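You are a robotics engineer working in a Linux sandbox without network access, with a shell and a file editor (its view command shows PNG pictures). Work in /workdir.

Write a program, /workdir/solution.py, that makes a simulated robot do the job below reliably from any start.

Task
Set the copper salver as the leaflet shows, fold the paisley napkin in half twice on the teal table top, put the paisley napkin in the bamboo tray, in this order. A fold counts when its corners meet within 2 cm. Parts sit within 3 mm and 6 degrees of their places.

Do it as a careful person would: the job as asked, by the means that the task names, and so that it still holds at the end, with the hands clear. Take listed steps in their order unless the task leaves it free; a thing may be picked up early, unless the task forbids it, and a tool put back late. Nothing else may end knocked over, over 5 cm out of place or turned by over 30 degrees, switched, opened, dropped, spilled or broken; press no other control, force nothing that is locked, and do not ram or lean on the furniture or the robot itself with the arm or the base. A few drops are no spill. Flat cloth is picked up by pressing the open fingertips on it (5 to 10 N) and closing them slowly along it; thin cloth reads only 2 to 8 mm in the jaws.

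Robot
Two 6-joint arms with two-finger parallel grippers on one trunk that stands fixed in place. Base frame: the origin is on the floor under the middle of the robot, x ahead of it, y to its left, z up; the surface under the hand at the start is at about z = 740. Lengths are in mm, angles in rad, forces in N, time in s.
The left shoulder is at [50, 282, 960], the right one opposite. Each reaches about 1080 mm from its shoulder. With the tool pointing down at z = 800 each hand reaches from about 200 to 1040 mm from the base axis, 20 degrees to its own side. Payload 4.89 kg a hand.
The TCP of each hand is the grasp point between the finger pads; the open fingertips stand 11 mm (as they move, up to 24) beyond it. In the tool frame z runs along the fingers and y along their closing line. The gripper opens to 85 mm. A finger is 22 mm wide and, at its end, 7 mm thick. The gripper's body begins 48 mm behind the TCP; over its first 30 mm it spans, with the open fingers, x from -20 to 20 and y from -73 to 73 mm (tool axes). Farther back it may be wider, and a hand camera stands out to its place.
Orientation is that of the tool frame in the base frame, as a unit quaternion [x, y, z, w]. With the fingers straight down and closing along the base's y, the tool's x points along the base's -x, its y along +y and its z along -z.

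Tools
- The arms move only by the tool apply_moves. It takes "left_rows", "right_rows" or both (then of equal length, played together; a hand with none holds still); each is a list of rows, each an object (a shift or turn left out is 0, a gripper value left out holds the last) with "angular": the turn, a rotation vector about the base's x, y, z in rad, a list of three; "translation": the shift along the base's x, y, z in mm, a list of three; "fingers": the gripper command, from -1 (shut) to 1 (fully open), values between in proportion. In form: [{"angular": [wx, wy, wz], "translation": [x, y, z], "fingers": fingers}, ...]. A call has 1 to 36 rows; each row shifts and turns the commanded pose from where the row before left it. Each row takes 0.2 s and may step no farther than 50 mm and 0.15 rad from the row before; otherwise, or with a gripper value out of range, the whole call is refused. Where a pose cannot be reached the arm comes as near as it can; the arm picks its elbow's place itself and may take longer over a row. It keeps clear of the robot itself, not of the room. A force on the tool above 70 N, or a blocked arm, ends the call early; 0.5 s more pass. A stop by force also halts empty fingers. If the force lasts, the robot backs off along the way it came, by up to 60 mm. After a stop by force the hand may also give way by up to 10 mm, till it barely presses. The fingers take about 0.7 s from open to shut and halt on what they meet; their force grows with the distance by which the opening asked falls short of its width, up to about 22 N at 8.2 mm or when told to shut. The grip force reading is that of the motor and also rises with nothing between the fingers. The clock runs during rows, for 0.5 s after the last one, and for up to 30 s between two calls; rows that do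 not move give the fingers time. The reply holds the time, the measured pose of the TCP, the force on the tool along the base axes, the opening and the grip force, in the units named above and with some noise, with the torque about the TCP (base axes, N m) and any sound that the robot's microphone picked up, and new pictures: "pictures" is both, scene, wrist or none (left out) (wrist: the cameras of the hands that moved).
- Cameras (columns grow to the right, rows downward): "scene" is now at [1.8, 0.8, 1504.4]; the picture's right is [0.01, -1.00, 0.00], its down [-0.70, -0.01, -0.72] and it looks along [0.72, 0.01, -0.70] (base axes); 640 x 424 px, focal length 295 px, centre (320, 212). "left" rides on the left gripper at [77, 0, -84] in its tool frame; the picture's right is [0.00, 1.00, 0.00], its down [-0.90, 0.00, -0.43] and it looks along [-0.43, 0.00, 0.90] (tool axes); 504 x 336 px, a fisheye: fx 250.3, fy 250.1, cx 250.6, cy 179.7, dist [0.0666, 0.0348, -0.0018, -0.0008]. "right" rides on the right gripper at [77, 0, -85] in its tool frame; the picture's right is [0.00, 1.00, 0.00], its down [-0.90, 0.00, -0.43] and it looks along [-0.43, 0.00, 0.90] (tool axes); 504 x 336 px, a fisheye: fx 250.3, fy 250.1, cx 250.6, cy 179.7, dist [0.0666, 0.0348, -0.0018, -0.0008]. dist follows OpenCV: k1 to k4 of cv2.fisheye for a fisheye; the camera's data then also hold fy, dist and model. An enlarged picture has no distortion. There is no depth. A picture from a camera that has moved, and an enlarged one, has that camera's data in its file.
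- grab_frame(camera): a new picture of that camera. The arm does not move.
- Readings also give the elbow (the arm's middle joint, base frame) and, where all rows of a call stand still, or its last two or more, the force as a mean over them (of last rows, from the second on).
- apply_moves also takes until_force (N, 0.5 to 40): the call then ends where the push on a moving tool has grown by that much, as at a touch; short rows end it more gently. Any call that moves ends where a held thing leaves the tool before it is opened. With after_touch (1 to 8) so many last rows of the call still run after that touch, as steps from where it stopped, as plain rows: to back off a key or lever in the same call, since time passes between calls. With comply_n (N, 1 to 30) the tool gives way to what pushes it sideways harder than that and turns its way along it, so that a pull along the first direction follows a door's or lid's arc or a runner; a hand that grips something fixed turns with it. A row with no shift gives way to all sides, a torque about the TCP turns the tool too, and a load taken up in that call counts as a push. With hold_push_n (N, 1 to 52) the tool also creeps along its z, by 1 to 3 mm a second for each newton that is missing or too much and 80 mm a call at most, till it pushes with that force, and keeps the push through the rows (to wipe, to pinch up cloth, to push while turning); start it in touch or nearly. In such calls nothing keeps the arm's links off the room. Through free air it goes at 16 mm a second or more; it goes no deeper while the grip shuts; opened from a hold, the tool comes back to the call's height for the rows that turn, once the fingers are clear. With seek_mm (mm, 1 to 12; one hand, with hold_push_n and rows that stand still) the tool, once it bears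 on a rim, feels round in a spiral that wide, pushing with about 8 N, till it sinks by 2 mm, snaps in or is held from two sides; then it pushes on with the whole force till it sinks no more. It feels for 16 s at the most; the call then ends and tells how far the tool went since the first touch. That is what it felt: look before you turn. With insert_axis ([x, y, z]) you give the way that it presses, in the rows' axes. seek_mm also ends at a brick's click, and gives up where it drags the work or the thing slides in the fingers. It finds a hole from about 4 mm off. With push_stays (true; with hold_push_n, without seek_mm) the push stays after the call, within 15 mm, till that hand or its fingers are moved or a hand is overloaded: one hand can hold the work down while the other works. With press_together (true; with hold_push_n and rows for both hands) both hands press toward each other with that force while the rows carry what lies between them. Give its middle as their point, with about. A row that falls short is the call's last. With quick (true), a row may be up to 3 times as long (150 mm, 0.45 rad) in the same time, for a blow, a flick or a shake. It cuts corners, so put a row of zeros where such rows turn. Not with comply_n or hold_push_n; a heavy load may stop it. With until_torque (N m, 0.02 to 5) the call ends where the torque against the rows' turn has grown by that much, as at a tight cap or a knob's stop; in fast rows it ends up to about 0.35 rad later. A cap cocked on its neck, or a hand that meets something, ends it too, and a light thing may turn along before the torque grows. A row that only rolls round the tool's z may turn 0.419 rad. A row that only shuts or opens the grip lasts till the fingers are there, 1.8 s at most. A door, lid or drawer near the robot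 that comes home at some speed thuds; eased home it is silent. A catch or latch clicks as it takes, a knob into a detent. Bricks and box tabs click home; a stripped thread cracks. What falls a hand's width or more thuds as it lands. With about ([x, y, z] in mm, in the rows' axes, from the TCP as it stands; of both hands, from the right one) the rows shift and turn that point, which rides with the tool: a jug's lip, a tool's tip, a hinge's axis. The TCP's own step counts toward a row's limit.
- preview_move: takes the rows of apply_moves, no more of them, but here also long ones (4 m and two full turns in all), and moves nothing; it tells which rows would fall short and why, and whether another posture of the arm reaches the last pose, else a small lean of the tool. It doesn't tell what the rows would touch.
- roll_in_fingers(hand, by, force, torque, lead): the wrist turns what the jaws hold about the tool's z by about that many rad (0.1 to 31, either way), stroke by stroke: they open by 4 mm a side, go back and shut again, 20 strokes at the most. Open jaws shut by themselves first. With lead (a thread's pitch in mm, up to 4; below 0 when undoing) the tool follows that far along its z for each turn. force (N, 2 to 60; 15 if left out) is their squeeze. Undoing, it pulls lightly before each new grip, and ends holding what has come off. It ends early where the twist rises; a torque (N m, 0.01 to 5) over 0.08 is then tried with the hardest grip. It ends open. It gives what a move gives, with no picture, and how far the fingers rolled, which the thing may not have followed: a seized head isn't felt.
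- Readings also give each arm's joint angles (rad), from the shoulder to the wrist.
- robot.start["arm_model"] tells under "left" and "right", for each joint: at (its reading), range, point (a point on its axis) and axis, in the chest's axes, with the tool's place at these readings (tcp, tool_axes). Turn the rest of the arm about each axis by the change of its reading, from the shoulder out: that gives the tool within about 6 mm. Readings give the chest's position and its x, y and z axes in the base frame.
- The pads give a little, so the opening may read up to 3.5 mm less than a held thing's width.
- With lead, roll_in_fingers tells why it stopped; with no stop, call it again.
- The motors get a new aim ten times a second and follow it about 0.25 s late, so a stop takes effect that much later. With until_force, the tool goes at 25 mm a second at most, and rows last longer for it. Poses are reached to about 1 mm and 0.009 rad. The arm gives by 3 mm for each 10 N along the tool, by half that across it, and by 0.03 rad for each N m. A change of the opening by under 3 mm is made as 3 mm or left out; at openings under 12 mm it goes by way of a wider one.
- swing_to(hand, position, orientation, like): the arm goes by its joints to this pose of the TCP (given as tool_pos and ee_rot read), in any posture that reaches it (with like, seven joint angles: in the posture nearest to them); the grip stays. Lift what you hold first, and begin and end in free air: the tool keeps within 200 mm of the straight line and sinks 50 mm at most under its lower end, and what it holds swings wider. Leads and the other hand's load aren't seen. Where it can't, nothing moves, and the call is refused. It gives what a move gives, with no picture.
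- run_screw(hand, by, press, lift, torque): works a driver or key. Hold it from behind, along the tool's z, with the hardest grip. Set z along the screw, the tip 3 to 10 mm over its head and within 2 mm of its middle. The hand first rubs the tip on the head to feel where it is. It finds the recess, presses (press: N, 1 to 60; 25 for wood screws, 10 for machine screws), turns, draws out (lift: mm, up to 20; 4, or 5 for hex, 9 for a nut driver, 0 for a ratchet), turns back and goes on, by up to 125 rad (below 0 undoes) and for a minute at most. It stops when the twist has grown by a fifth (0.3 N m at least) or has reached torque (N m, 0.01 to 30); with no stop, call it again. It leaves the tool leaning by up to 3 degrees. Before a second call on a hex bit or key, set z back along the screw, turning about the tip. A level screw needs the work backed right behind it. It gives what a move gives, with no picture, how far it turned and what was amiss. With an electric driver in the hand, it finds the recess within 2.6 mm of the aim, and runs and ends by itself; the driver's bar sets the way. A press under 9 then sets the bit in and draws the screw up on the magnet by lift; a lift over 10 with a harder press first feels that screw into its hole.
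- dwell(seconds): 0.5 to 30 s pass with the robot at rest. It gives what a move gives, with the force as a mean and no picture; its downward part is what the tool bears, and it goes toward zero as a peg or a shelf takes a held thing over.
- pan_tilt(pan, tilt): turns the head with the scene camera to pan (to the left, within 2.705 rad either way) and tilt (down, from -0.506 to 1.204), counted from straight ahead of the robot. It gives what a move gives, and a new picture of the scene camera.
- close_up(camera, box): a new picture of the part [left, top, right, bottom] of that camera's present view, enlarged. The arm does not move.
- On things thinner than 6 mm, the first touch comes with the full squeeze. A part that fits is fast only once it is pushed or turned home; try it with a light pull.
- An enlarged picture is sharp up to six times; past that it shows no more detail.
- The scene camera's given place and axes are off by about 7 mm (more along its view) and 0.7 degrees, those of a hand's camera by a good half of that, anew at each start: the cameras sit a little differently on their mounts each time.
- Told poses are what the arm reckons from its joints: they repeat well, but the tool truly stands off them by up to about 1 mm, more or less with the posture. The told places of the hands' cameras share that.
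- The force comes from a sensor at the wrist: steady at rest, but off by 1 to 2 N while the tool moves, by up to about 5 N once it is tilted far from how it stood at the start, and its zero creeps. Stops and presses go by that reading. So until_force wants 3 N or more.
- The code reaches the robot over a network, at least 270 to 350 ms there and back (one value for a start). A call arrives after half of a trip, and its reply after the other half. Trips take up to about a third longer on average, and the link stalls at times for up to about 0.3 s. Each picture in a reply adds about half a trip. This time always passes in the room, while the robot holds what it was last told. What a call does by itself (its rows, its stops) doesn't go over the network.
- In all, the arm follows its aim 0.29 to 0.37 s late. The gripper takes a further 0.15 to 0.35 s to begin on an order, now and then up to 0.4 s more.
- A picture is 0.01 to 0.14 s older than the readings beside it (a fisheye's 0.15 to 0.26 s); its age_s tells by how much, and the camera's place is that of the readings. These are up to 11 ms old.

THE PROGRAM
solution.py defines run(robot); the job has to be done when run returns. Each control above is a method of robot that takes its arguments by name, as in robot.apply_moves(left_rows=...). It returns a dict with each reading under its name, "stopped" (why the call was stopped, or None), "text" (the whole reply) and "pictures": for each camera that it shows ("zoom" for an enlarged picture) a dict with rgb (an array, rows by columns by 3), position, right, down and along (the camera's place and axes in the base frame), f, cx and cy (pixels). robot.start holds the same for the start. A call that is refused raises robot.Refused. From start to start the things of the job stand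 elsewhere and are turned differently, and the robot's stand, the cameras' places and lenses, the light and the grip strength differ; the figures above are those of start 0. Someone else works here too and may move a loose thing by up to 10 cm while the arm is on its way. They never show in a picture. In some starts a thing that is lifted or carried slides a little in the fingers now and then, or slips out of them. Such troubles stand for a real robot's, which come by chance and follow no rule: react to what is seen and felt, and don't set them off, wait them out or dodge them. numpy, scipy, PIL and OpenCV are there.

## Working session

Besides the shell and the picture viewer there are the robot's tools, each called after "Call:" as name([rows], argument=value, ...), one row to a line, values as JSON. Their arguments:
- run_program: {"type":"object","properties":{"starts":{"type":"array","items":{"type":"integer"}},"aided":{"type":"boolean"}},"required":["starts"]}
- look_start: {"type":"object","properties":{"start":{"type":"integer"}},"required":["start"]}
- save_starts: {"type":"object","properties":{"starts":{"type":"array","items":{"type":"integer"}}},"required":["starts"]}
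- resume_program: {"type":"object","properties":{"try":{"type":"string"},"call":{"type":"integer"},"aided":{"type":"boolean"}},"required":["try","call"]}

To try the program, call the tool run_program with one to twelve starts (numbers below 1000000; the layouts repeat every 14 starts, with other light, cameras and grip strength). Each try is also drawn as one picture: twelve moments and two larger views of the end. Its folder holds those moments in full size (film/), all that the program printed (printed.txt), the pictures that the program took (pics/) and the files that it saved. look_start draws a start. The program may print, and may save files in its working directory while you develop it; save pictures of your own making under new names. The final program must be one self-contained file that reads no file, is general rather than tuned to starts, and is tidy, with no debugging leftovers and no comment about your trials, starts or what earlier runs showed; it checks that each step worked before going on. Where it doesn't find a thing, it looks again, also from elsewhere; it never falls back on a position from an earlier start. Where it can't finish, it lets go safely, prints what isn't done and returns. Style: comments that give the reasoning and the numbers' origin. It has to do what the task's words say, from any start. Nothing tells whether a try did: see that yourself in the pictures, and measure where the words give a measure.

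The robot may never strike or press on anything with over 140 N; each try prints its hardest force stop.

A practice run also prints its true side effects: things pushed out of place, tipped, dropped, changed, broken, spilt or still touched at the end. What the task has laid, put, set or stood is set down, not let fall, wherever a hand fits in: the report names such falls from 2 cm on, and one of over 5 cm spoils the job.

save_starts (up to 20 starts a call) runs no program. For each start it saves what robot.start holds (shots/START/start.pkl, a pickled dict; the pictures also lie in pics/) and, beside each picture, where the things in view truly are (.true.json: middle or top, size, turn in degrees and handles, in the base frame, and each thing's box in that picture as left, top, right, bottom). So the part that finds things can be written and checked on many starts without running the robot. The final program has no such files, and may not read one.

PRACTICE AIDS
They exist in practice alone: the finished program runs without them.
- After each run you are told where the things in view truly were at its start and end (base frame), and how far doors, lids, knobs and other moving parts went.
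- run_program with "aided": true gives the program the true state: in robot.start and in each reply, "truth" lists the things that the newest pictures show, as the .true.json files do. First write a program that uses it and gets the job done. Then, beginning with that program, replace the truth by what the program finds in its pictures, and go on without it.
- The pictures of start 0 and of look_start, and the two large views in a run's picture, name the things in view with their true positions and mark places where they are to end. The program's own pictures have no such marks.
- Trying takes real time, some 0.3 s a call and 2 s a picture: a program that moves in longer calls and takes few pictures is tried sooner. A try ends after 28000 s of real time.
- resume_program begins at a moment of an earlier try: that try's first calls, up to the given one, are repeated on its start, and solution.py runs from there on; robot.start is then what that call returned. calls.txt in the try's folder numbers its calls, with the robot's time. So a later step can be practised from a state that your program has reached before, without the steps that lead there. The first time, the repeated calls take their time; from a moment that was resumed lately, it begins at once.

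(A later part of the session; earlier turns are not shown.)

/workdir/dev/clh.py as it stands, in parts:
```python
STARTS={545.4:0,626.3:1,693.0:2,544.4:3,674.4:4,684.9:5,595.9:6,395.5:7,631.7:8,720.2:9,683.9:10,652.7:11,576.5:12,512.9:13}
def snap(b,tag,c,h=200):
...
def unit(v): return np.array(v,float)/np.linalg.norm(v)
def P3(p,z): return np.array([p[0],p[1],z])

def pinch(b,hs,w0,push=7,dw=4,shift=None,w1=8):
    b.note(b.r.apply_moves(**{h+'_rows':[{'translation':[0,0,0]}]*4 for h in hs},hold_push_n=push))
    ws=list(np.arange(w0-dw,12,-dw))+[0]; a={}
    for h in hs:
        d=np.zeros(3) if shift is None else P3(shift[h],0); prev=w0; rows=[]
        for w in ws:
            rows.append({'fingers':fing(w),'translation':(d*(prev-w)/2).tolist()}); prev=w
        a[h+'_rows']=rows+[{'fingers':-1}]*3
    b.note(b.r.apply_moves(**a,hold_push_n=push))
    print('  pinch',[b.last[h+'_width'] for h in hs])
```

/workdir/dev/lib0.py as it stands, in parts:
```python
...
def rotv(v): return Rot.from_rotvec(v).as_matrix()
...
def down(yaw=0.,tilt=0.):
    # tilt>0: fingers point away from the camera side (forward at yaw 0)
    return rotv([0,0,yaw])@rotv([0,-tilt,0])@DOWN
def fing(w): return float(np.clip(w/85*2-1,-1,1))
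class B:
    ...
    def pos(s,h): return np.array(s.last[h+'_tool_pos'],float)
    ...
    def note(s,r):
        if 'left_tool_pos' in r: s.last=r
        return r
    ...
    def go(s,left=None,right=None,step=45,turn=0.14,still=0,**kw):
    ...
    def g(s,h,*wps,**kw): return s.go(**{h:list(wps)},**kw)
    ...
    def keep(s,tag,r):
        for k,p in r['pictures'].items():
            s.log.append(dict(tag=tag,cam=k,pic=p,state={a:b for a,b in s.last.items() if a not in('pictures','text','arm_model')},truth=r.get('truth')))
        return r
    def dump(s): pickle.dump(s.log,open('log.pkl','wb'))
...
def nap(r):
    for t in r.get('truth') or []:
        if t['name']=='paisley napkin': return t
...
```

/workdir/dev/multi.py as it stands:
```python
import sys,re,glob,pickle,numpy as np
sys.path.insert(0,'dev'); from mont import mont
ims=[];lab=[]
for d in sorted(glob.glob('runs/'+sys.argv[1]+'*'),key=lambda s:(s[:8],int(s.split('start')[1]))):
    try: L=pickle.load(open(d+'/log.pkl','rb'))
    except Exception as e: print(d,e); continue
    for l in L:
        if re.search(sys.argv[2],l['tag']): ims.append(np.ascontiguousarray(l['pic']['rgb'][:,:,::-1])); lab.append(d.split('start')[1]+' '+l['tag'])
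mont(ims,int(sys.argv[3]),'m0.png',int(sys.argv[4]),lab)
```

Call:
run_program(starts=[0,1,2,4,5,6,7,8,9,11,12,13], aided=true)

```text
start 0: the program ran to its end; ended at 24 s after 10 calls; force stops 0; side effects: none; picture: runs/010_start0/film.png
truly, at the start (base frame, mm): glass holder middle [730.0, 412.0, 760.0], turned 16.0 degrees; guest glass middle [853.0, 381.0, 780.0], turned 100.0 degrees; glass holder middle [740.0, 170.0, 760.0], turned 85.0 degrees; guest glass middle [657.0, 194.0, 780.0], turned -88.0 degrees; sugar pot middle [726.0, 67.0, 760.0], turned 111.0 degrees; sugar pot lid middle [628.0, 111.0, 755.0], turned 106.0 degrees; paisley napkin middle [830.0, -179.0, 740.0], its own corners [[651.0, -4.0, 741.0], [658.0, -347.0, 741.0], [1000.0, -347.0, 741.0], [993.0, -3.0, 741.0]], 100% lying open; teal table top top [963.0, -150.0, 740.0], turned -90.0 degrees; guest basket top [866.0, -507.0, 745.0], turned -89.0 degrees; copper salver middle [878.0, 180.0, 746.0], turned -90.0 degrees
truly, at the end (base frame, mm): glass holder middle [730.0, 412.0, 760.0], turned 16.0 degrees; guest glass middle [853.0, 381.0, 780.0], turned 100.0 degrees; glass holder middle [740.0, 170.0, 760.0], turned 85.0 degrees; guest glass middle [657.0, 194.0, 780.0], turned -88.0 degrees; sugar pot middle [726.0, 67.0, 760.0], turned 111.0 degrees; sugar pot lid middle [628.0, 111.0, 755.0], turned 106.0 degrees; paisley napkin middle [830.0, -180.0, 740.0], its own corners [[668.0, -6.0, 741.0], [660.0, -340.0, 741.0], [996.0, -349.0, 741.0], [990.0, -5.0, 741.0]], 100% lying open; teal table top top [963.0, -150.0, 740.0], turned -90.0 degrees; guest basket top [866.0, -507.0, 745.0], turned -89.0 degrees; bamboo tray middle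 [866.0, -507.0, 754.0], turned -89.0 degrees
variant 0 {'g': 0, 'W': 34, 'pu': 26, 'pv': 16, 'eu': 43}
  pinch [0.0, 0.8]
STOP stopped in row 3 (right hand): the held thing left the tool; the commanded pose is now the measured one
# drag [[668, -6, 741], [660, -340, 741], [996, -349, 741], [990, -5, 741]] top 747.0 open 1.0 d03 322 d12 336 max 475
# fold1 [[668, -6, 741], [660, -340, 741], [996, -349, 741], [990, -5, 741]] top 747.0 open 1.0 d03 322 d12 336 max 475

start 1: the program ran to its end; ended at 24 s after 10 calls; force stops 0; side effects: none; picture: runs/010_start1/film.png
truly, at the start (base frame, mm): glass holder middle [898.0, 386.0, 760.0], turned 142.0 degrees; guest glass middle [674.0, 375.0, 780.0], turned -159.0 degrees; glass holder middle [738.0, 134.0, 760.0], turned 89.0 degrees; guest glass middle [645.0, 181.0, 780.0], turned 70.0 degrees; sugar pot middle [747.0, 46.0, 760.0], turned -88.0 degrees; sugar pot lid middle [646.0, 69.0, 755.0], turned -104.0 degrees; paisley napkin middle [814.0, -178.0, 740.0], its own corners [[626.0, -13.0, 741.0], [652.0, -355.0, 741.0], [993.0, -336.0, 741.0], [966.0, 5.0, 741.0]], 100% lying open; teal table top top [963.0, -150.0, 740.0], turned -90.0 degrees; guest basket top [765.0, -528.0, 745.0], turned -79.0 degrees; copper salver middle [878.0, 180.0, 746.0], turned -90.0 degrees; bamboo tray middle [765.0, -528.0, 754.0], turned -79.0 degrees
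truly, at the end (base frame, mm): glass holder middle [898.0, 386.0, 760.0], turned 142.0 degrees; guest glass middle [674.0, 375.0, 780.0], turned -159.0 degrees; glass holder middle [738.0, 134.0, 760.0], turned 89.0 degrees; guest glass middle [645.0, 181.0, 780.0], turned 70.0 degrees; sugar pot middle [747.0, 46.0, 760.0], turned -88.0 degrees; sugar pot lid middle [646.0, 69.0, 755.0], turned -104.0 degrees; paisley napkin middle [839.0, -156.0, 745.0], its own corners [[862.0, 2.0, 741.0], [648.0, -242.0, 741.0], [970.0, -341.0, 741.0], [968.0, 1.0, 741.0]], 74% lying open; teal table top top [963.0, -150.0, 740.0], turned -90.0 degrees; guest basket top [765.0, -528.0, 745.0], turned -79.0 degrees; bamboo tray middle [765.0, -528.0, 754.0], turned -79.0 degrees
variant 1 {'g': 0, 'W': 34, 'pu': 26, 'pv': 16, 'eu': 43, 'z': 35}
  pinch [8.0, 0.0]
STOP stopped in row 3 (right hand): the held thing left the tool; the commanded pose is now the measured one
# drag [[661, -8, 762], [644, -336, 741], [985, -341, 741], [966, 1, 741]] top 772.0 open 1.0 d03 306 d12 341 max 466
# fold1 [[862, 2, 741], [648, -242, 741], [970, -341, 741], [968, 1, 741]] top 773.0 open 0.74 d03 106 d12 337 max 402

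start 2: the program ran to its end; ended at 25 s after 11 calls; force stops 0; side effects: none; picture: runs/010_start2/film.png
truly, at the start (base frame, mm): glass holder middle [760.0, 402.0, 760.0], turned 39.0 degrees; guest glass middle [638.0, 257.0, 780.0], turned 109.0 degrees; glass holder middle [730.0, 264.0, 760.0], turned 115.0 degrees; guest glass middle [718.0, 495.0, 780.0], turned 66.0 degrees; sugar pot middle [729.0, 101.0, 760.0], turned -82.0 degrees; sugar pot lid middle [637.0, 122.0, 755.0], turned -25.0 degrees; paisley napkin middle [826.0, -108.0, 740.0], its own corners [[644.0, 64.0, 741.0], [658.0, -280.0, 741.0], [999.0, -272.0, 741.0], [985.0, 71.0, 741.0]], 100% lying open; teal table top top [963.0, -100.0, 740.0], turned -90.0 degrees; guest basket top [911.0, -446.0, 745.0], turned -105.0 degrees; copper salver middle [878.0, 230.0, 746.0], turned -90.0 degrees
truly, at the end (base frame, mm): glass holder middle [760.0, 402.0, 760.0], turned 39.0 degrees; guest glass middle [638.0, 257.0, 780.0], turned 109.0 degrees; glass holder middle [730.0, 264.0, 760.0], turned 115.0 degrees; guest glass middle [718.0, 495.0, 780.0], turned 66.0 degrees; sugar pot middle [729.0, 101.0, 760.0], turned -82.0 degrees; sugar pot lid middle [637.0, 122.0, 755.0], turned -25.0 degrees; paisley napkin middle [825.0, -110.0, 740.0], its own corners [[653.0, 60.0, 741.0], [661.0, -274.0, 741.0], [995.0, -276.0, 741.0], [983.0, 68.0, 741.0]], 100% lying open; teal table top top [963.0, -100.0, 740.0], turned -90.0 degrees; guest basket top [911.0, -446.0, 745.0], turned -105.0 degrees; bamboo tray middle [911.0, -446.0, 754.0], turned -105.0 degrees
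variant 2 {'g': 0, 'W': 34, 'pu': 26, 'pv': 16, 'eu': 43, 'comb': 5}
  pinch [0.0, 0.0]
STOP stopped in row 3 (right hand): the held thing left the tool; the commanded pose is now the measured one
# drag [[653, 60, 741], [661, -274, 741], [995, -276, 741], [983, 68, 741]] top 745.0 open 1.0 d03 330 d12 334 max 479
# fold1 [[653, 60, 741], [661, -274, 741], [995, -276, 741], [983, 68, 741]] top 745.0 open 1.0 d03 330 d12 334 max 479

start 4: the program ran to its end; ended at 24 s after 10 calls; force stops 0; side effects: none; picture: runs/010_start4/film.png
truly, at the start (base frame, mm): glass holder middle [809.0, 417.0, 760.0], turned -174.0 degrees; guest glass middle [634.0, 338.0, 780.0], turned -35.0 degrees; glass holder middle [749.0, 235.0, 760.0], turned 101.0 degrees; guest glass middle [668.0, 218.0, 780.0], turned -112.0 degrees; sugar pot middle [744.0, 107.0, 760.0], turned 123.0 degrees; sugar pot lid middle [642.0, 70.0, 755.0], turned -75.0 degrees; paisley napkin middle [855.0, -157.0, 740.0], its own corners [[676.0, 18.0, 741.0], [684.0, -325.0, 741.0], [1025.0, -325.0, 741.0], [1018.0, 19.0, 741.0]], 100% lying open; teal table top top [963.0, -150.0, 740.0], turned -90.0 degrees; guest basket top [893.0, -513.0, 745.0], turned -103.0 degrees; copper salver middle [878.0, 180.0, 746.0], turned -90.0 degrees
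truly, at the end (base frame, mm): glass holder middle [809.0, 417.0, 760.0], turned -174.0 degrees; guest glass middle [634.0, 338.0, 780.0], turned -35.0 degrees; glass holder middle [749.0, 235.0, 760.0], turned 101.0 degrees; guest glass middle [668.0, 218.0, 780.0], turned -112.0 degrees; sugar pot middle [744.0, 107.0, 760.0], turned 123.0 degrees; sugar pot lid middle [642.0, 70.0, 755.0], turned -75.0 degrees; paisley napkin middle [848.0, -161.0, 741.0], its own corners [[673.0, 2.0, 741.0], [679.0, -319.0, 741.0], [1013.0, -332.0, 741.0], [1011.0, 12.0, 741.0]], 100% lying open; teal table top top [963.0, -150.0, 740.0], turned -90.0 degrees; guest basket top [893.0, -513.0, 745.0], turned -103.0 degrees; bamboo tray middle [893.0, -513.0, 754.0], turned -103.0 degrees
variant 4 {'g': 90, 'W': 34, 'pu': 13, 'pv': 26, 'eu': 22}
  pinch [0.0, 0.0]
STOP stopped in row 3 (left hand): the held thing left the tool; the commanded pose is now the measured one
# drag [[673, 2, 741], [679, -319, 741], [1013, -332, 741], [1011, 12, 741]] top 746.0 open 1.0 d03 338 d12 334 max 477
# fold1 [[673, 2, 741], [679, -319, 741], [1013, -332, 741], [1011, 12, 741]] top 746.0 open 1.0 d03 338 d12 334 max 477

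start 5: the program ran to its end; ended at 23 s after 10 calls; force stops 0; side effects: none; picture: runs/010_start5/film.png
truly, at the start (base frame, mm): glass holder middle [881.0, 468.0, 760.0], turned 50.0 degrees; guest glass middle [641.0, 350.0, 780.0], turned -92.0 degrees; glass holder middle [733.0, 305.0, 760.0], turned 88.0 degrees; guest glass middle [659.0, 516.0, 780.0], turned 135.0 degrees; sugar pot middle [742.0, 187.0, 760.0], turned -117.0 degrees; sugar pot lid middle [635.0, 200.0, 755.0], turned -88.0 degrees; paisley napkin middle [858.0, -87.0, 740.0], its own corners [[676.0, 85.0, 741.0], [690.0, -259.0, 741.0], [1031.0, -251.0, 741.0], [1017.0, 92.0, 741.0]], 100% lying open; teal table top top [963.0, -50.0, 740.0], turned -90.0 degrees; guest basket top [783.0, -419.0, 745.0], turned -91.0 degrees; copper salver middle [878.0, 280.0, 746.0], turned -90.0 degrees; bamboo tray middle [783.0, -419.0, 754.0], turned -91.0 degrees
truly, at the end (base frame, mm): glass holder middle [881.0, 468.0, 760.0], turned 50.0 degrees; guest glass middle [641.0, 350.0, 780.0], turned -92.0 degrees; glass holder middle [733.0, 305.0, 760.0], turned 88.0 degrees; guest glass middle [659.0, 516.0, 780.0], turned 135.0 degrees; sugar pot middle [742.0, 187.0, 760.0], turned -117.0 degrees; sugar pot lid middle [635.0, 200.0, 755.0], turned -88.0 degrees; paisley napkin middle [888.0, -101.0, 745.0], its own corners [[698.0, -31.0, 741.0], [909.0, -249.0, 741.0], [996.0, -266.0, 741.0], [1004.0, 78.0, 741.0]], 66% lying open; teal table top top [963.0, -50.0, 740.0], turned -90.0 degrees; guest basket top [783.0, -419.0, 745.0], turned -91.0 degrees; bamboo tray middle [783.0, -419.0, 754.0], turned -91.0 degrees; copper salver middle [878.0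, 280.0, 746.0], turned -90.0 degrees
variant 5 {'g': 90, 'W': 34, 'pu': 13, 'pv': 26, 'eu': 22, 'tw': 90}
  pinch [0.0, 2.0]
STOP stopped in row 3 (left hand): the held thing left the tool; the commanded pose is now the measured one
# drag [[668, 75, 741], [687, -229, 756], [994, -266, 741], [1008, 78, 741]] top 782.0 open 0.97 d03 340 d12 310 max 472
# fold1 [[698, -31, 741], [909, -249, 741], [996, -266, 741], [1004, 78, 741]] top 776.0 open 0.66 d03 325 d12 89 max 380

start 6: the program ran to its end; ended at 25 s after 10 calls; force stops 0; side effects: none; picture: runs/010_start6/film.png
truly, at the start (base frame, mm): glass holder middle [686.0, 448.0, 760.0], turned 107.0 degrees; guest glass middle [783.0, 547.0, 780.0], turned 114.0 degrees; glass holder middle [751.0, 348.0, 760.0], turned 87.0 degrees; guest glass middle [631.0, 284.0, 780.0], turned -144.0 degrees; sugar pot middle [748.0, 164.0, 760.0], turned -95.0 degrees; sugar pot lid middle [658.0, 193.0, 755.0], turned -97.0 degrees; paisley napkin middle [788.0, -70.0, 740.0], its own corners [[606.0, 102.0, 741.0], [620.0, -241.0, 741.0], [961.0, -235.0, 741.0], [947.0, 109.0, 741.0]], 100% lying open; teal table top top [963.0, -50.0, 740.0], turned -90.0 degrees; guest basket top [875.0, -435.0, 745.0], turned -82.0 degrees; copper salver middle [878.0, 280.0, 746.0], turned -90.0 degrees; bamboo tray middle [875.0, -435.0, 754.0], turned -82.0 degrees
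truly, at the end (base frame, mm): glass holder middle [686.0, 448.0, 760.0], turned 107.0 degrees; guest glass middle [783.0, 547.0, 780.0], turned 114.0 degrees; glass holder middle [751.0, 348.0, 760.0], turned 87.0 degrees; guest glass middle [631.0, 284.0, 780.0], turned -144.0 degrees; sugar pot middle [748.0, 164.0, 760.0], turned -95.0 degrees; sugar pot lid middle [658.0, 193.0, 755.0], turned -97.0 degrees; paisley napkin middle [787.0, -70.0, 740.0], its own corners [[605.0, 94.0, 741.0], [621.0, -234.0, 741.0], [960.0, -234.0, 741.0], [946.0, 109.0, 741.0]], 100% lying open; teal table top top [963.0, -50.0, 740.0], turned -90.0 degrees; guest basket top [875.0, -435.0, 745.0], turned -82.0 degrees; bamboo tray middle [875.0, -435.0, 754.0], turned -82.0 degrees; copper salver middle [878.0, 280.0, 746.0], turned -90.0 degrees
variant 6 {'g': 90, 'W': 34, 'pu': 6, 'pv': 26, 'eu': 15, 'z': 20}
  pinch [0.0, 0.0]
STOP stopped in row 3 (left hand): the held thing left the tool; the commanded pose is now the measured one
# drag [[605, 94, 741], [621, -234, 741], [960, -234, 741], [946, 109, 741]] top 742.0 open 1.0 d03 341 d12 339 max 483
# fold1 [[605, 94, 741], [621, -234, 741], [960, -234, 741], [946, 109, 741]] top 742.0 open 1.0 d03 341 d12 339 max 483

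start 7: the program ran to its end; ended at 26 s after 10 calls; force stops 0; side effects: none; picture: runs/010_start7/film.png
truly, at the start (base frame, mm): glass holder middle [840.0, 344.0, 760.0], turned 57.0 degrees; guest glass middle [735.0, 287.0, 780.0], turned 101.0 degrees; glass holder middle [782.0, 180.0, 760.0], turned 93.0 degrees; guest glass middle [703.0, 195.0, 780.0], turned 4.0 degrees; sugar pot middle [795.0, 90.0, 760.0], turned -89.0 degrees; sugar pot lid middle [706.0, 84.0, 755.0], turned 101.0 degrees; paisley napkin middle [853.0, -172.0, 740.0], its own corners [[674.0, 3.0, 741.0], [682.0, -341.0, 741.0], [1023.0, -339.0, 741.0], [1015.0, 4.0, 741.0]], 100% lying open; teal table top top [1013.0, -150.0, 740.0], turned -90.0 degrees; guest basket top [883.0, -508.0, 745.0], turned -93.0 degrees
truly, at the end (base frame, mm): glass holder middle [840.0, 344.0, 760.0], turned 57.0 degrees; guest glass middle [735.0, 287.0, 780.0], turned 101.0 degrees; glass holder middle [782.0, 180.0, 760.0], turned 93.0 degrees; guest glass middle [703.0, 195.0, 780.0], turned 4.0 degrees; sugar pot middle [795.0, 90.0, 760.0], turned -89.0 degrees; sugar pot lid middle [706.0, 84.0, 755.0], turned 101.0 degrees; paisley napkin middle [802.0, -229.0, 744.0], its own corners [[622.0, -148.0, 741.0], [812.0, -395.0, 774.0], [905.0, -386.0, 741.0], [925.0, -51.0, 741.0]], 68% lying open; teal table top top [1013.0, -150.0, 740.0], turned -90.0 degrees; guest basket top [883.0, -508.0, 745.0], turned -93.0 degrees; bamboo tray middle [883.0, -508.0, 754.0], turned -93.0 degrees
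variant 7 {'g': 45, 'W': 36, 'pu': 20, 'pv': 20, 'eu': 32}
  pinch [0.0, 2.0]
# drag [[614, -24, 726], [618, -312, 833], [904, -386, 741], [940, -55, 741]] top 855.0 open 0.95 d03 328 d12 309 max 464
# fold1 [[622, -148, 741], [812, -395, 774], [905, -386, 741], [925, -51, 741]] top 774.0 open 0.68 d03 318 d12 99 max 370

start 8: the program ran to its end; ended at 28 s after 10 calls; force stops 0; side effects: none; picture: runs/010_start8/film.png
truly, at the start (base frame, mm): glass holder middle [850.0, 386.0, 760.0], turned 134.0 degrees; guest glass middle [683.0, 355.0, 780.0], turned -88.0 degrees; glass holder middle [695.0, 191.0, 760.0], turned 89.0 degrees; guest glass middle [713.0, 88.0, 780.0], turned -1.0 degrees; sugar pot middle [605.0, 250.0, 760.0], turned -120.0 degrees; sugar pot lid middle [637.0, 105.0, 755.0], turned -88.0 degrees; paisley napkin middle [840.0, -158.0, 740.0], its own corners [[664.0, 20.0, 741.0], [666.0, -324.0, 741.0], [1007.0, -328.0, 741.0], [1005.0, 15.0, 741.0]], 100% lying open; teal table top top [963.0, -150.0, 740.0], turned -90.0 degrees; guest basket top [871.0, -462.0, 745.0], turned -90.0 degrees; copper salver middle [878.0, 180.0, 746.0], turned -90.0 degrees
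truly, at the end (base frame, mm): glass holder middle [850.0, 386.0, 760.0], turned 134.0 degrees; guest glass middle [683.0, 355.0, 780.0], turned -88.0 degrees; glass holder middle [695.0, 191.0, 760.0], turned 89.0 degrees; guest glass middle [713.0, 88.0, 780.0], turned -1.0 degrees; sugar pot middle [605.0, 250.0, 760.0], turned -120.0 degrees; sugar pot lid middle [637.0, 105.0, 755.0], turned -88.0 degrees; paisley napkin middle [746.0, -206.0, 747.0], its own corners [[557.0, -167.0, 724.0], [829.0, -316.0, 741.0], [869.0, -342.0, 741.0], [832.0, -19.0, 741.0]], 62% lying open; teal table top top [963.0, -150.0, 740.0], turned -90.0 degrees; guest basket top [873.0, -465.0, 745.0], turned -90.0 degrees; bamboo tray middle [873.0, -465.0, 754.0], turned -90.0 degrees
variant 8 {'g': 45, 'W': 36, 'pu': 20, 'pv': 20, 'eu': 32, 'tw': 90}
  pinch [0.0, 2.1]
# drag [[563, -9, 719], [562, -293, 832], [855, -339, 741], [885, -36, 741]] top 854.0 open 0.9 d03 324 d12 310 max 441
# fold1 [[557, -167, 724], [829, -316, 741], [869, -342, 741], [832, -19, 741]] top 780.0 open 0.62 d03 313 d12 48 max 358

start 9: the program ran to its end; ended at 34 s after 10 calls; force stops 0; side effects: none; picture: runs/010_start9/film.png
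truly, at the start (base frame, mm): glass holder middle [867.0, 338.0, 760.0], turned 56.0 degrees; guest glass middle [669.0, 267.0, 780.0], turned -84.0 degrees; glass holder middle [750.0, 181.0, 760.0], turned 92.0 degrees; guest glass middle [653.0, 358.0, 780.0], turned 156.0 degrees; sugar pot middle [649.0, 180.0, 760.0], turned -82.0 degrees; sugar pot lid middle [650.0, 65.0, 755.0], turned 54.0 degrees; paisley napkin middle [851.0, -175.0, 740.0], its own corners [[683.0, 11.0, 741.0], [670.0, -333.0, 741.0], [1011.0, -353.0, 741.0], [1024.0, -9.0, 741.0]], 100% lying open; teal table top top [963.0, -150.0, 740.0], turned -90.0 degrees; guest basket top [839.0, -517.0, 745.0], turned -94.0 degrees; copper salver middle [878.0, 180.0, 746.0], turned -90.0 degrees
truly, at the end (base frame, mm): glass holder middle [867.0, 338.0, 760.0], turned 56.0 degrees; guest glass middle [669.0, 267.0, 780.0], turned -84.0 degrees; glass holder middle [750.0, 181.0, 760.0], turned 92.0 degrees; guest glass middle [653.0, 358.0, 780.0], turned 156.0 degrees; sugar pot middle [649.0, 180.0, 760.0], turned -82.0 degrees; sugar pot lid middle [650.0, 65.0, 755.0], turned 54.0 degrees; paisley napkin middle [767.0, -79.0, 746.0], its own corners [[778.0, 79.0, 758.0], [601.0, -154.0, 741.0], [910.0, -244.0, 741.0], [828.0, 87.0, 741.0]], 62% lying open; teal table top top [963.0, -150.0, 740.0], turned -90.0 degrees; guest basket top [839.0, -517.0, 745.0], turned -94.0 degrees; bamboo tray middle [839.0, -517.0, 754.0], turned -94.0 degrees
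variant 9 {'g': 135, 'W': 32, 'pu': 20, 'pv': 20, 'eu': 26}
  pinch [2.0, 0.0]
# drag [[551, 13, 857], [592, -278, 741], [924, -240, 741], [828, 85, 741]] top 857.0 open 0.87 d03 309 d12 334 max 465
# fold1 [[778, 79, 758], [601, -154, 741], [910, -244, 741], [828, 87, 741]] top 779.0 open 0.62 d03 53 d12 322 max 349

start 11: the program ran to its end; ended at 29 s after 10 calls; force stops 0; side effects: none; picture: runs/010_start11/film.png
truly, at the start (base frame, mm): glass holder middle [687.0, 423.0, 760.0], turned 91.0 degrees; guest glass middle [826.0, 379.0, 780.0], turned 127.0 degrees; glass holder middle [670.0, 179.0, 760.0], turned 77.0 degrees; guest glass middle [721.0, 315.0, 780.0], turned -89.0 degrees; sugar pot middle [735.0, 83.0, 760.0], turned -92.0 degrees; sugar pot lid middle [648.0, 69.0, 755.0], turned -90.0 degrees; paisley napkin middle [819.0, -131.0, 740.0], its own corners [[630.0, 33.0, 741.0], [658.0, -309.0, 741.0], [999.0, -288.0, 741.0], [971.0, 54.0, 741.0]], 100% lying open; teal table top top [963.0, -150.0, 740.0], turned -90.0 degrees; guest basket top [791.0, -551.0, 745.0], turned -100.0 degrees; copper salver middle [878.0, 180.0, 746.0], turned -90.0 degrees; bamboo tray middle [791.0, -551.0, 754.0], turned -100.0 degrees
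truly, at the end (base frame, mm): glass holder middle [687.0, 423.0, 760.0], turned 91.0 degrees; guest glass middle [826.0, 379.0, 780.0], turned 127.0 degrees; glass holder middle [670.0, 179.0, 760.0], turned 77.0 degrees; guest glass middle [721.0, 315.0, 780.0], turned -89.0 degrees; sugar pot middle [727.0, 85.0, 760.0], turned -86.0 degrees; sugar pot lid middle [648.0, 69.0, 755.0], turned -90.0 degrees; paisley napkin middle [754.0, -64.0, 746.0], its own corners [[779.0, 118.0, 741.0], [591.0, -141.0, 741.0], [904.0, -229.0, 741.0], [818.0, 88.0, 760.0]], 64% lying open; teal table top top [963.0, -150.0, 740.0], turned -90.0 degrees; guest basket top [791.0, -551.0, 745.0], turned -100.0 degrees; bamboo tray middle [791.0, -551.0, 754.0], turned -100.0 degrees
variant 11 {'g': 135, 'W': 32, 'pu': 20, 'pv': 20, 'eu': 26, 'tw': 90}
  pinch [2.0, 0.0]
# drag [[536, 24, 856], [588, -267, 741], [923, -223, 741], [817, 92, 760]] top 856.0 open 0.89 d03 305 d12 338 max 473
# fold1 [[779, 118, 741], [591, -141, 741], [904, -229, 741], [818, 88, 760]] top 782.0 open 0.64 d03 53 d12 325 max 369

start 12: the program ran to its end; ended at 27 s after 10 calls; force stops 0; side effects: none; picture: runs/010_start12/film.png
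truly, at the start (base frame, mm): glass holder middle [813.0, 332.0, 760.0], turned 154.0 degrees; guest glass middle [792.0, 436.0, 780.0], turned 169.0 degrees; glass holder middle [735.0, 219.0, 760.0], turned 89.0 degrees; guest glass middle [645.0, 157.0, 780.0], turned -143.0 degrees; sugar pot middle [738.0, 95.0, 760.0], turned 10.0 degrees; sugar pot lid middle [688.0, 311.0, 755.0], turned 112.0 degrees; paisley napkin middle [854.0, -165.0, 740.0], its own corners [[674.0, 9.0, 741.0], [683.0, -334.0, 741.0], [1025.0, -332.0, 741.0], [1016.0, 11.0, 741.0]], 100% lying open; teal table top top [963.0, -150.0, 740.0], turned -90.0 degrees; guest basket top [831.0, -522.0, 745.0], turned -110.0 degrees; bamboo tray middle [831.0, -522.0, 754.0], turned -110.0 degrees; copper salver middle [878.0, 180.0, 746.0], turned -90.0 degrees
truly, at the end (base frame, mm): glass holder middle [813.0, 332.0, 760.0], turned 154.0 degrees; guest glass middle [792.0, 436.0, 780.0], turned 169.0 degrees; glass holder middle [735.0, 219.0, 760.0], turned 89.0 degrees; guest glass middle [645.0, 157.0, 780.0], turned -143.0 degrees; sugar pot middle [738.0, 95.0, 760.0], turned 10.0 degrees; sugar pot lid middle [688.0, 311.0, 755.0], turned 112.0 degrees; paisley napkin middle [760.0, -172.0, 742.0], its own corners [[852.0, -3.0, 747.0], [835.0, -339.0, 755.0], [833.0, -340.0, 741.0], [830.0, 4.0, 741.0]], 52% lying open; teal table top top [963.0, -150.0, 740.0], turned -90.0 degrees; guest basket top [831.0, -522.0, 745.0], turned -110.0 degrees; bamboo tray middle [831.0, -522.0, 754.0], turned -110.0 degrees
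variant 12 {'g': 0, 'W': 34, 'pu': 14, 'pv': 16, 'eu': 31, 'lean': 0.05, 'z': 15}
  pinch [7.7, 1.9]
# drag [[565, 3, 828], [574, -333, 843], [833, -340, 741], [831, 4, 741]] top 857.0 open 0.83 d03 280 d12 278 max 444
# fold1 [[852, -3, 747], [835, -339, 755], [833, -340, 741], [830, 4, 741]] top 758.0 open 0.52 d03 24 d12 14 max 344

start 13: the program ran to its end; ended at 23 s after 10 calls; force stops 0; side effects: none; picture: runs/010_start13/film.png
truly, at the start (base frame, mm): glass holder middle [893.0, 524.0, 760.0], turned 155.0 degrees; guest glass middle [688.0, 351.0, 780.0], turned -88.0 degrees; glass holder middle [792.0, 409.0, 760.0], turned 171.0 degrees; guest glass middle [730.0, 264.0, 780.0], turned 105.0 degrees; sugar pot middle [788.0, 170.0, 760.0], turned -106.0 degrees; sugar pot lid middle [697.0, 166.0, 755.0], turned -118.0 degrees; paisley napkin middle [889.0, -87.0, 740.0], its own corners [[711.0, 89.0, 741.0], [717.0, -254.0, 741.0], [1058.0, -255.0, 741.0], [1052.0, 88.0, 741.0]], 100% lying open; teal table top top [1013.0, -50.0, 740.0], turned -90.0 degrees; guest basket top [930.0, -466.0, 745.0], turned -95.0 degrees
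truly, at the end (base frame, mm): glass holder middle [893.0, 524.0, 760.0], turned 155.0 degrees; guest glass middle [688.0, 351.0, 780.0], turned -88.0 degrees; glass holder middle [792.0, 409.0, 760.0], turned 171.0 degrees; guest glass middle [730.0, 264.0, 780.0], turned 105.0 degrees; sugar pot middle [788.0, 170.0, 760.0], turned -106.0 degrees; sugar pot lid middle [697.0, 166.0, 755.0], turned -118.0 degrees; paisley napkin middle [917.0, -76.0, 744.0], its own corners [[923.0, 81.0, 756.0], [744.0, -141.0, 741.0], [1035.0, -259.0, 741.0], [1034.0, 85.0, 741.0]], 68% lying open; teal table top top [1013.0, -50.0, 740.0], turned -90.0 degrees; guest basket top [930.0, -466.0, 745.0], turned -95.0 degrees
variant 13 {'g': 90, 'W': 34, 'pu': 11, 'pv': 14, 'eu': 20, 'lean': 0.05, 'z': 15}
  pinch [1.6, 0.0]
STOP stopped in row 3 (right hand): the held thing left the tool; the commanded pose is now the measured one
# drag [[701, 57, 770], [705, -243, 741], [1039, -259, 741], [1034, 85, 741]] top 780.0 open 0.99 d03 335 d12 334 max 465
# fold1 [[923, 81, 756], [744, -141, 741], [1035, -259, 741], [1034, 85, 741]] top 766.0 open 0.68 d03 112 d12 314 max 368
```

```bash
cd /workdir; python3 dev/multi.py 010 'fold1' 4 380
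```

```text
(no output)
```

View /workdir/m0.png

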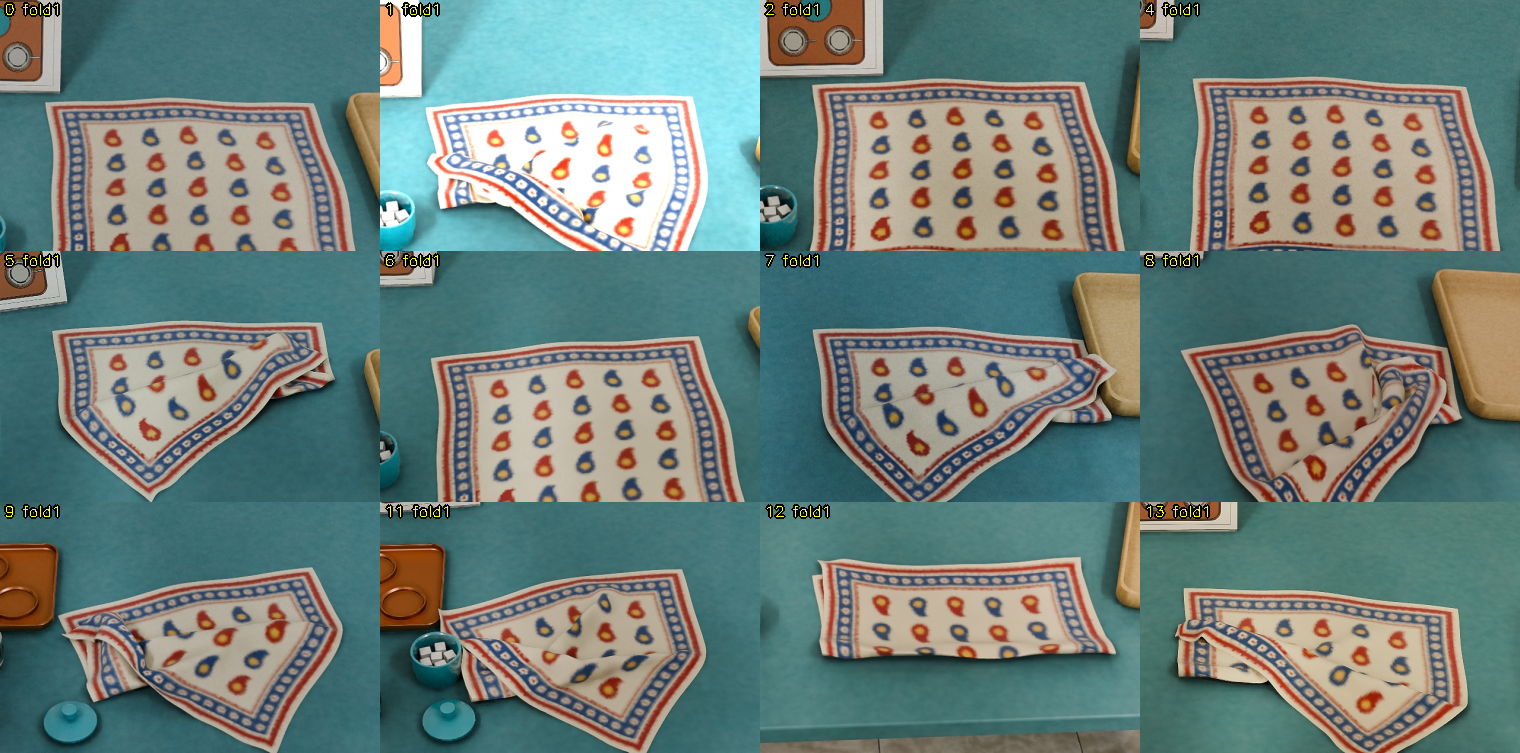

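```bash
cd /workdir; cat > dev/p1.py <<'E'
def run(robot):
    b=B(robot); b.P0=robot.start['pictures']['scene']
    h='right'
    b.go(left=[([500,450,1000],down(0))])
    t=nap(robot.start)
    for k,(W,pu,ci,lean) in enumerate([(34,26,1,0),(50,36,0,0),(40,12,1,0.05),(60,12,0,0.05)]):
        C=np.array(t['own_corners']); u=unit((C[3]+C[2]-C[0]-C[1])[:2]); v=np.array([-u[1],u[0]]); a=np.arctan2(u[1],u[0])
        s=1 if ci==0 else -1
        p=C[ci,:2]+pu*u-s*16*v
        R=rotv(np.cross(P3(u,0),[0,0,1])*lean)@down(a-s*np.pi/2); h='left' if ci==0 else 'right'
        b.g(h,(P3(p,880),R,W),(P3(p,772),None),still=1)
        b.note(robot.apply_moves(**{h+'_rows':[{'translation':[0,0,0]}]*5},hold_push_n=7))
        for w in list(np.linspace(W,12,4))+[0]:
            if w!=W:
                w0=b.last[h+'_width']
                b.note(robot.apply_moves(**{h+'_rows':[{'fingers':fing(x)} for x in np.linspace(w0,w,3)[1:]]},hold_push_n=7))
            print(k,round(w),b.last[h+'_width'],b.pos(h),b.last[h+'_contact_force'],b.last['time'])
            r=b.keep(f'{k} w{w:.0f}',robot.close_up(camera=h,box=[175,150,325,270]))
        b.g(h,(b.pos(h)+[0,0,25],None),step=8)
        b.keep(f'{k} up',robot.close_up(camera=h,box=[175,150,325,270]))
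        b.g(h,(None,None,70),still=2); b.g(h,([560,350*s,950],None))
        t=nap(robot.grab_frame(camera='scene')); print(t['own_corners'],t['top_z'])
    b.dump()
E
cat dev/lib0.py dev/clh.py dev/p1.py > solution.py
```

```text
(no output)
```

Call:
run_program(starts=[5], aided=true)

```text
start 5: the program ran to its end; ended at 102 s after 65 calls; force stops 0; side effects: none; picture: runs/011_start5/film.png
truly, at the start (base frame, mm): glass holder middle [881.0, 468.0, 760.0], turned 50.0 degrees; guest glass middle [641.0, 350.0, 780.0], turned -92.0 degrees; glass holder middle [733.0, 305.0, 760.0], turned 88.0 degrees; guest glass middle [659.0, 516.0, 780.0], turned 135.0 degrees; sugar pot middle [742.0, 187.0, 760.0], turned -117.0 degrees; sugar pot lid middle [635.0, 200.0, 755.0], turned -88.0 degrees; paisley napkin middle [858.0, -87.0, 740.0], its own corners [[676.0, 85.0, 741.0], [690.0, -259.0, 741.0], [1031.0, -251.0, 741.0], [1017.0, 92.0, 741.0]], 100% lying open; teal table top top [963.0, -50.0, 740.0], turned -90.0 degrees; guest basket top [783.0, -419.0, 745.0], turned -91.0 degrees; copper salver middle [878.0, 280.0, 746.0], turned -90.0 degrees; bamboo tray middle [783.0, -419.0, 754.0], turned -91.0 degrees
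truly, at the end (base frame, mm): glass holder middle [881.0, 468.0, 760.0], turned 50.0 degrees; guest glass middle [641.0, 350.0, 780.0], turned -92.0 degrees; glass holder middle [733.0, 305.0, 760.0], turned 88.0 degrees; guest glass middle [659.0, 516.0, 780.0], turned 135.0 degrees; sugar pot middle [742.0, 187.0, 760.0], turned -117.0 degrees; sugar pot lid middle [635.0, 200.0, 755.0], turned -88.0 degrees; paisley napkin middle [824.0, -102.0, 741.0], its own corners [[648.0, 60.0, 741.0], [675.0, -267.0, 741.0], [999.0, -263.0, 741.0], [977.0, 80.0, 741.0]], 100% lying open; teal table top top [963.0, -50.0, 740.0], turned -90.0 degrees; guest basket top [783.0, -419.0, 745.0], turned -91.0 degrees; bamboo tray middle [783.0, -419.0, 754.0], turned -91.0 degrees; copper salver middle [878.0, 280.0, 746.0], turned -90.0 degrees
0 34 34.4 [ 715.6 -242.5  764.5] [-1.8, -0.7, 10.7] 8.0
0 27 26.8 [ 715.7 -242.6  765.3] [-0.4, 0.1, 7.4] 10.3
0 19 19.2 [ 715.5 -242.5  765.7] [-0.7, -0.3, 7.1] 12.7
0 12 12.4 [ 716.  -242.2  765.8] [0.4, -0.2, 6.7] 15.1
0 0 9.6 [ 715.9 -242.8  765.8] [0.3, 0.1, 6.9] 17.8
[[671.0, 78.0, 741.0], [686.0, -256.0, 741.0], [1023.0, -259.0, 741.0], [1013.0, 85.0, 741.0]] 748.0
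1 50 50.8 [706.6  61.7 762. ] [-1.0, 1.2, 8.5] 31.7
1 37 35.6 [706.5  61.5 764.2] [0.4, 0.3, 8.0] 34.1
1 25 23.6 [706.8  61.7 765.3] [-1.2, 0.5, 7.6] 36.6
1 12 11.2 [706.5  61.7 765.6] [-1.0, -0.7, 7.7] 38.9
1 0 2.0 [706.8  61.7 765.4] [-1.0, 1.0, 6.1] 41.3
[[660.0, 74.0, 741.0], [682.0, -260.0, 741.0], [1021.0, -243.0, 741.0], [990.0, 99.0, 741.0]] 752.0
2 40 40.8 [ 693.6 -243.7  763.5] [-1.5, -0.6, 9.3] 54.9
2 31 32.4 [ 693.  -243.5  764.5] [-3.3, 0.6, 7.4] 57.1
2 21 18.8 [ 693.4 -243.4  765. ] [-0.6, 0.1, 6.3] 60.1
2 12 12.4 [ 693.8 -243.9  765.1] [-0.7, 1.0, 7.2] 63.0
2 0 4.8 [ 693.8 -243.9  765.5] [0.8, 0.4, 5.2] 70.0
[[643.0, 61.0, 741.0], [675.0, -266.0, 741.0], [999.0, -265.0, 741.0], [981.0, 79.0, 741.0]] 755.0
3 60 60.8 [656.4  45.6 760.5] [0.8, 0.5, 2.6] 83.9
3 44 45.2 [654.9  45.3 762.9] [-3.4, 0.7, 9.0] 86.0
3 28 27.6 [655.4  44.8 764.5] [-4.0, 0.8, 7.2] 88.6
3 12 12.0 [656.8  45.8 765.1] [-0.3, 0.1, 7.4] 91.7
3 0 0.0 [655.6  45.5 765. ] [-1.2, 0.2, 6.6] 94.3
STOP stopped in row 4 (left hand): the held thing left the tool; the commanded pose is now the measured one
[[648.0, 60.0, 741.0], [675.0, -267.0, 741.0], [999.0, -263.0, 741.0], [977.0, 80.0, 741.0]] 755.0
```

```bash
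cd /workdir; python3 dev/multi.py 011 '.' 6 260
```

```text
(no output)
```

View /workdir/m0.png

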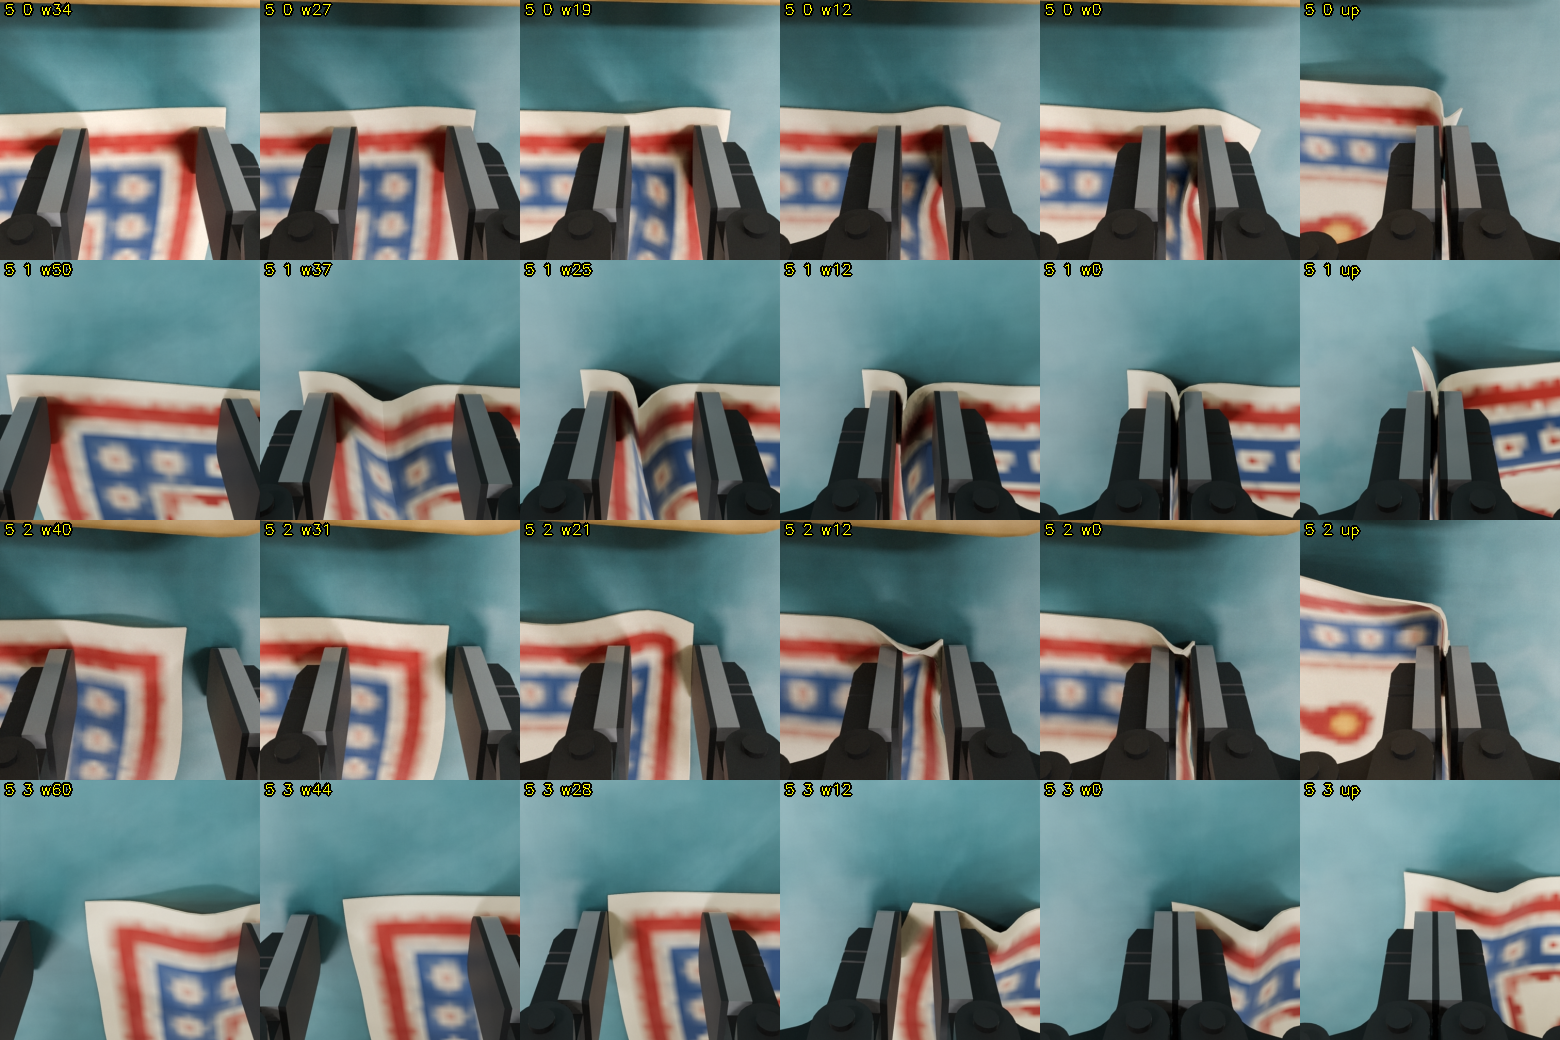

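```bash
cd /workdir; python3 - <<'E'
s=open('dev/clh.py').read()
s=s[:s.index('def pinch(')]+'''
def pinch(b,hs,w0,push=7,dw=4):
    b.note(b.r.apply_moves(**{h+'_rows':[{'translation':[0,0,0]}]*5 for h in hs},hold_push_n=push))
    rows=[{'fingers':fing(w)} for w in np.arange(w0-dw,12,-dw)]+[{'fingers':-1}]*2
    b.note(b.r.apply_moves(**{h+'_rows':rows for h in hs},hold_push_n=push))
    print('  pinch',[b.last[h+'_width'] for h in hs])
def park(b): b.go(left=[([520,420,1000],down(0))],right=[([520,-500,1000],down(0))])
'''
open('dev/clh.py','w').write(s)
E
cat > dev/f2.py <<'E'
def fold1(b,C,edge,V):
    u=unit((C[3]+C[2]-C[0]-C[1])[:2]); v=np.array([-u[1],u[0]]); a=np.arctan2(u[1],u[0])
    W=V.get('W1',56); ins=V.get('in1',24)
    G={'left':(C[0]+C[3])[:2]/2-ins*v,'right':(C[1]+C[2])[:2]/2+ins*v}
    R={'left':down(a+np.pi/2),'right':down(a-np.pi/2)}
    b.go(**{h:[(P3(G[h],900),R[h],W),(P3(G[h],770),None)] for h in G},still=1)
    pinch(b,list(G),W)
    back=min(G[h][0] for h in G)-(edge+V.get('xf',62))
    s0=150-back
    t=V.get('t1',0.5); T=lambda h,k: rotv(P3(v,0)*-t*k)@R[h]
    b.go(**{h:[(P3(G[h]+s*u,z),None) for s,z in [(0,800),(min(s0,0),930)]] for h in G},step=15,still=2)
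    snap(b,'hang1',P3((C[0]+C[2])/2,800),260)
    b.go(**{h:[(P3(G[h]+(s-back)*u,z),T(h,k)) for s,z,k in [(125,905,0),(80,860,.3),(35,815,.7),(0,776,1)]] for h in G},step=15,still=1)
    b.go(**{h:[(None,None,V.get('o1',30))] for h in G},still=2)
    b.go(**{h:[(b.pos(h)+P3(-25*u,40),None),(b.pos(h)+P3(-40*u,120),R[h])] for h in G},step=15)
    park(b)
    return snap(b,'fold1',P3((G['left']+G['right'])/2-(back-60)*u,750),230),u,v,a
def fold2(b,C,u,v,a,V):
    M=C[:,:2].mean(0); W=V.get('W2',56)
    if V.get('two'):
        G={'left':M-V.get('near',145)*u,'right':M-V.get('far',26)*u}
        R={'left':down(a+np.pi*0,V.get('lean',0.4)),'right':down(a+np.pi*.97)}
        b.go(right=[(P3(G['right'],880),R['right'],W),(P3(G['right'],774),None)])
        pv=b.r.preview_move(left_rows=b.rows('left',[(P3(G['left'],880),R['left']),(P3(G['left'],774),None)],step=100,turn=.3)); print(pv['text'][:400])
        b.go(left=[(P3(G['left'],880),R['left'],W),(P3(G['left'],774),None)],still=1)
        print(G,b.pos('left'),b.pos('right'))
        sg=1
    else:
        G={'right':M-V.get('far',83)*u}; R={'right':down(a)}; sg=V.get('sg',-1)
        b.go(**{h:[(P3(G[h],900),R[h],W),(P3(G[h],774),None)] for h in G},still=1)
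    pinch(b,list(G),W)
    b.go(**{h:[(P3(G[h],z),None) for z in [800,V.get('H2',935)]] for h in G},step=15,still=2)
    snap(b,'hang2',P3(M-80*u,830),200)
    b.go(**{h:[(P3(G[h]+(150-s)*v*sg,z),None) for s,z in [(125,905),(80,860),(35,815),(0,776)]] for h in G},step=15,still=1)
    b.go(**{h:[(None,None,V.get('o2',40))] for h in G},still=2)
    b.go(**{h:[(b.pos(h)+P3(25*v*sg,40),None),(b.pos(h)+P3(25*v*sg,120),None)] for h in G},step=15)
    if 'left' in G: b.go(left=[([520,300,1000],down(0))])
    park(b)
    return snap(b,'fold2',P3(M-80*u+80*v*sg,750),150)
def run(robot):
    b=B(robot); b.P0=robot.start['pictures']['scene']
    n=STARTS[robot.start['left_tool_pos'][0]]; V=VAR[n]; print('variant',n,V)
    tr={t['name']:t for t in robot.start['truth']}
    C=np.array(tr['paisley napkin']['own_corners']); edge=tr['teal table top']['top'][0]-365
    try:
        C,u,v,a=fold1(b,C,edge,V)
        fold2(b,C,u,v,a,V)
    finally: b.dump()
E
cat > dev/var.py <<'E'
VAR={5:dict(two=1),6:dict(t1=0,W2=70),0:dict(two=1,W1=64,W2=64,t1=.3),13:dict(W1=48,far=65,sg=1)}
E
cat dev/lib0.py dev/var.py dev/clh.py dev/f2.py > solution.py
```

```text
(no output)
```

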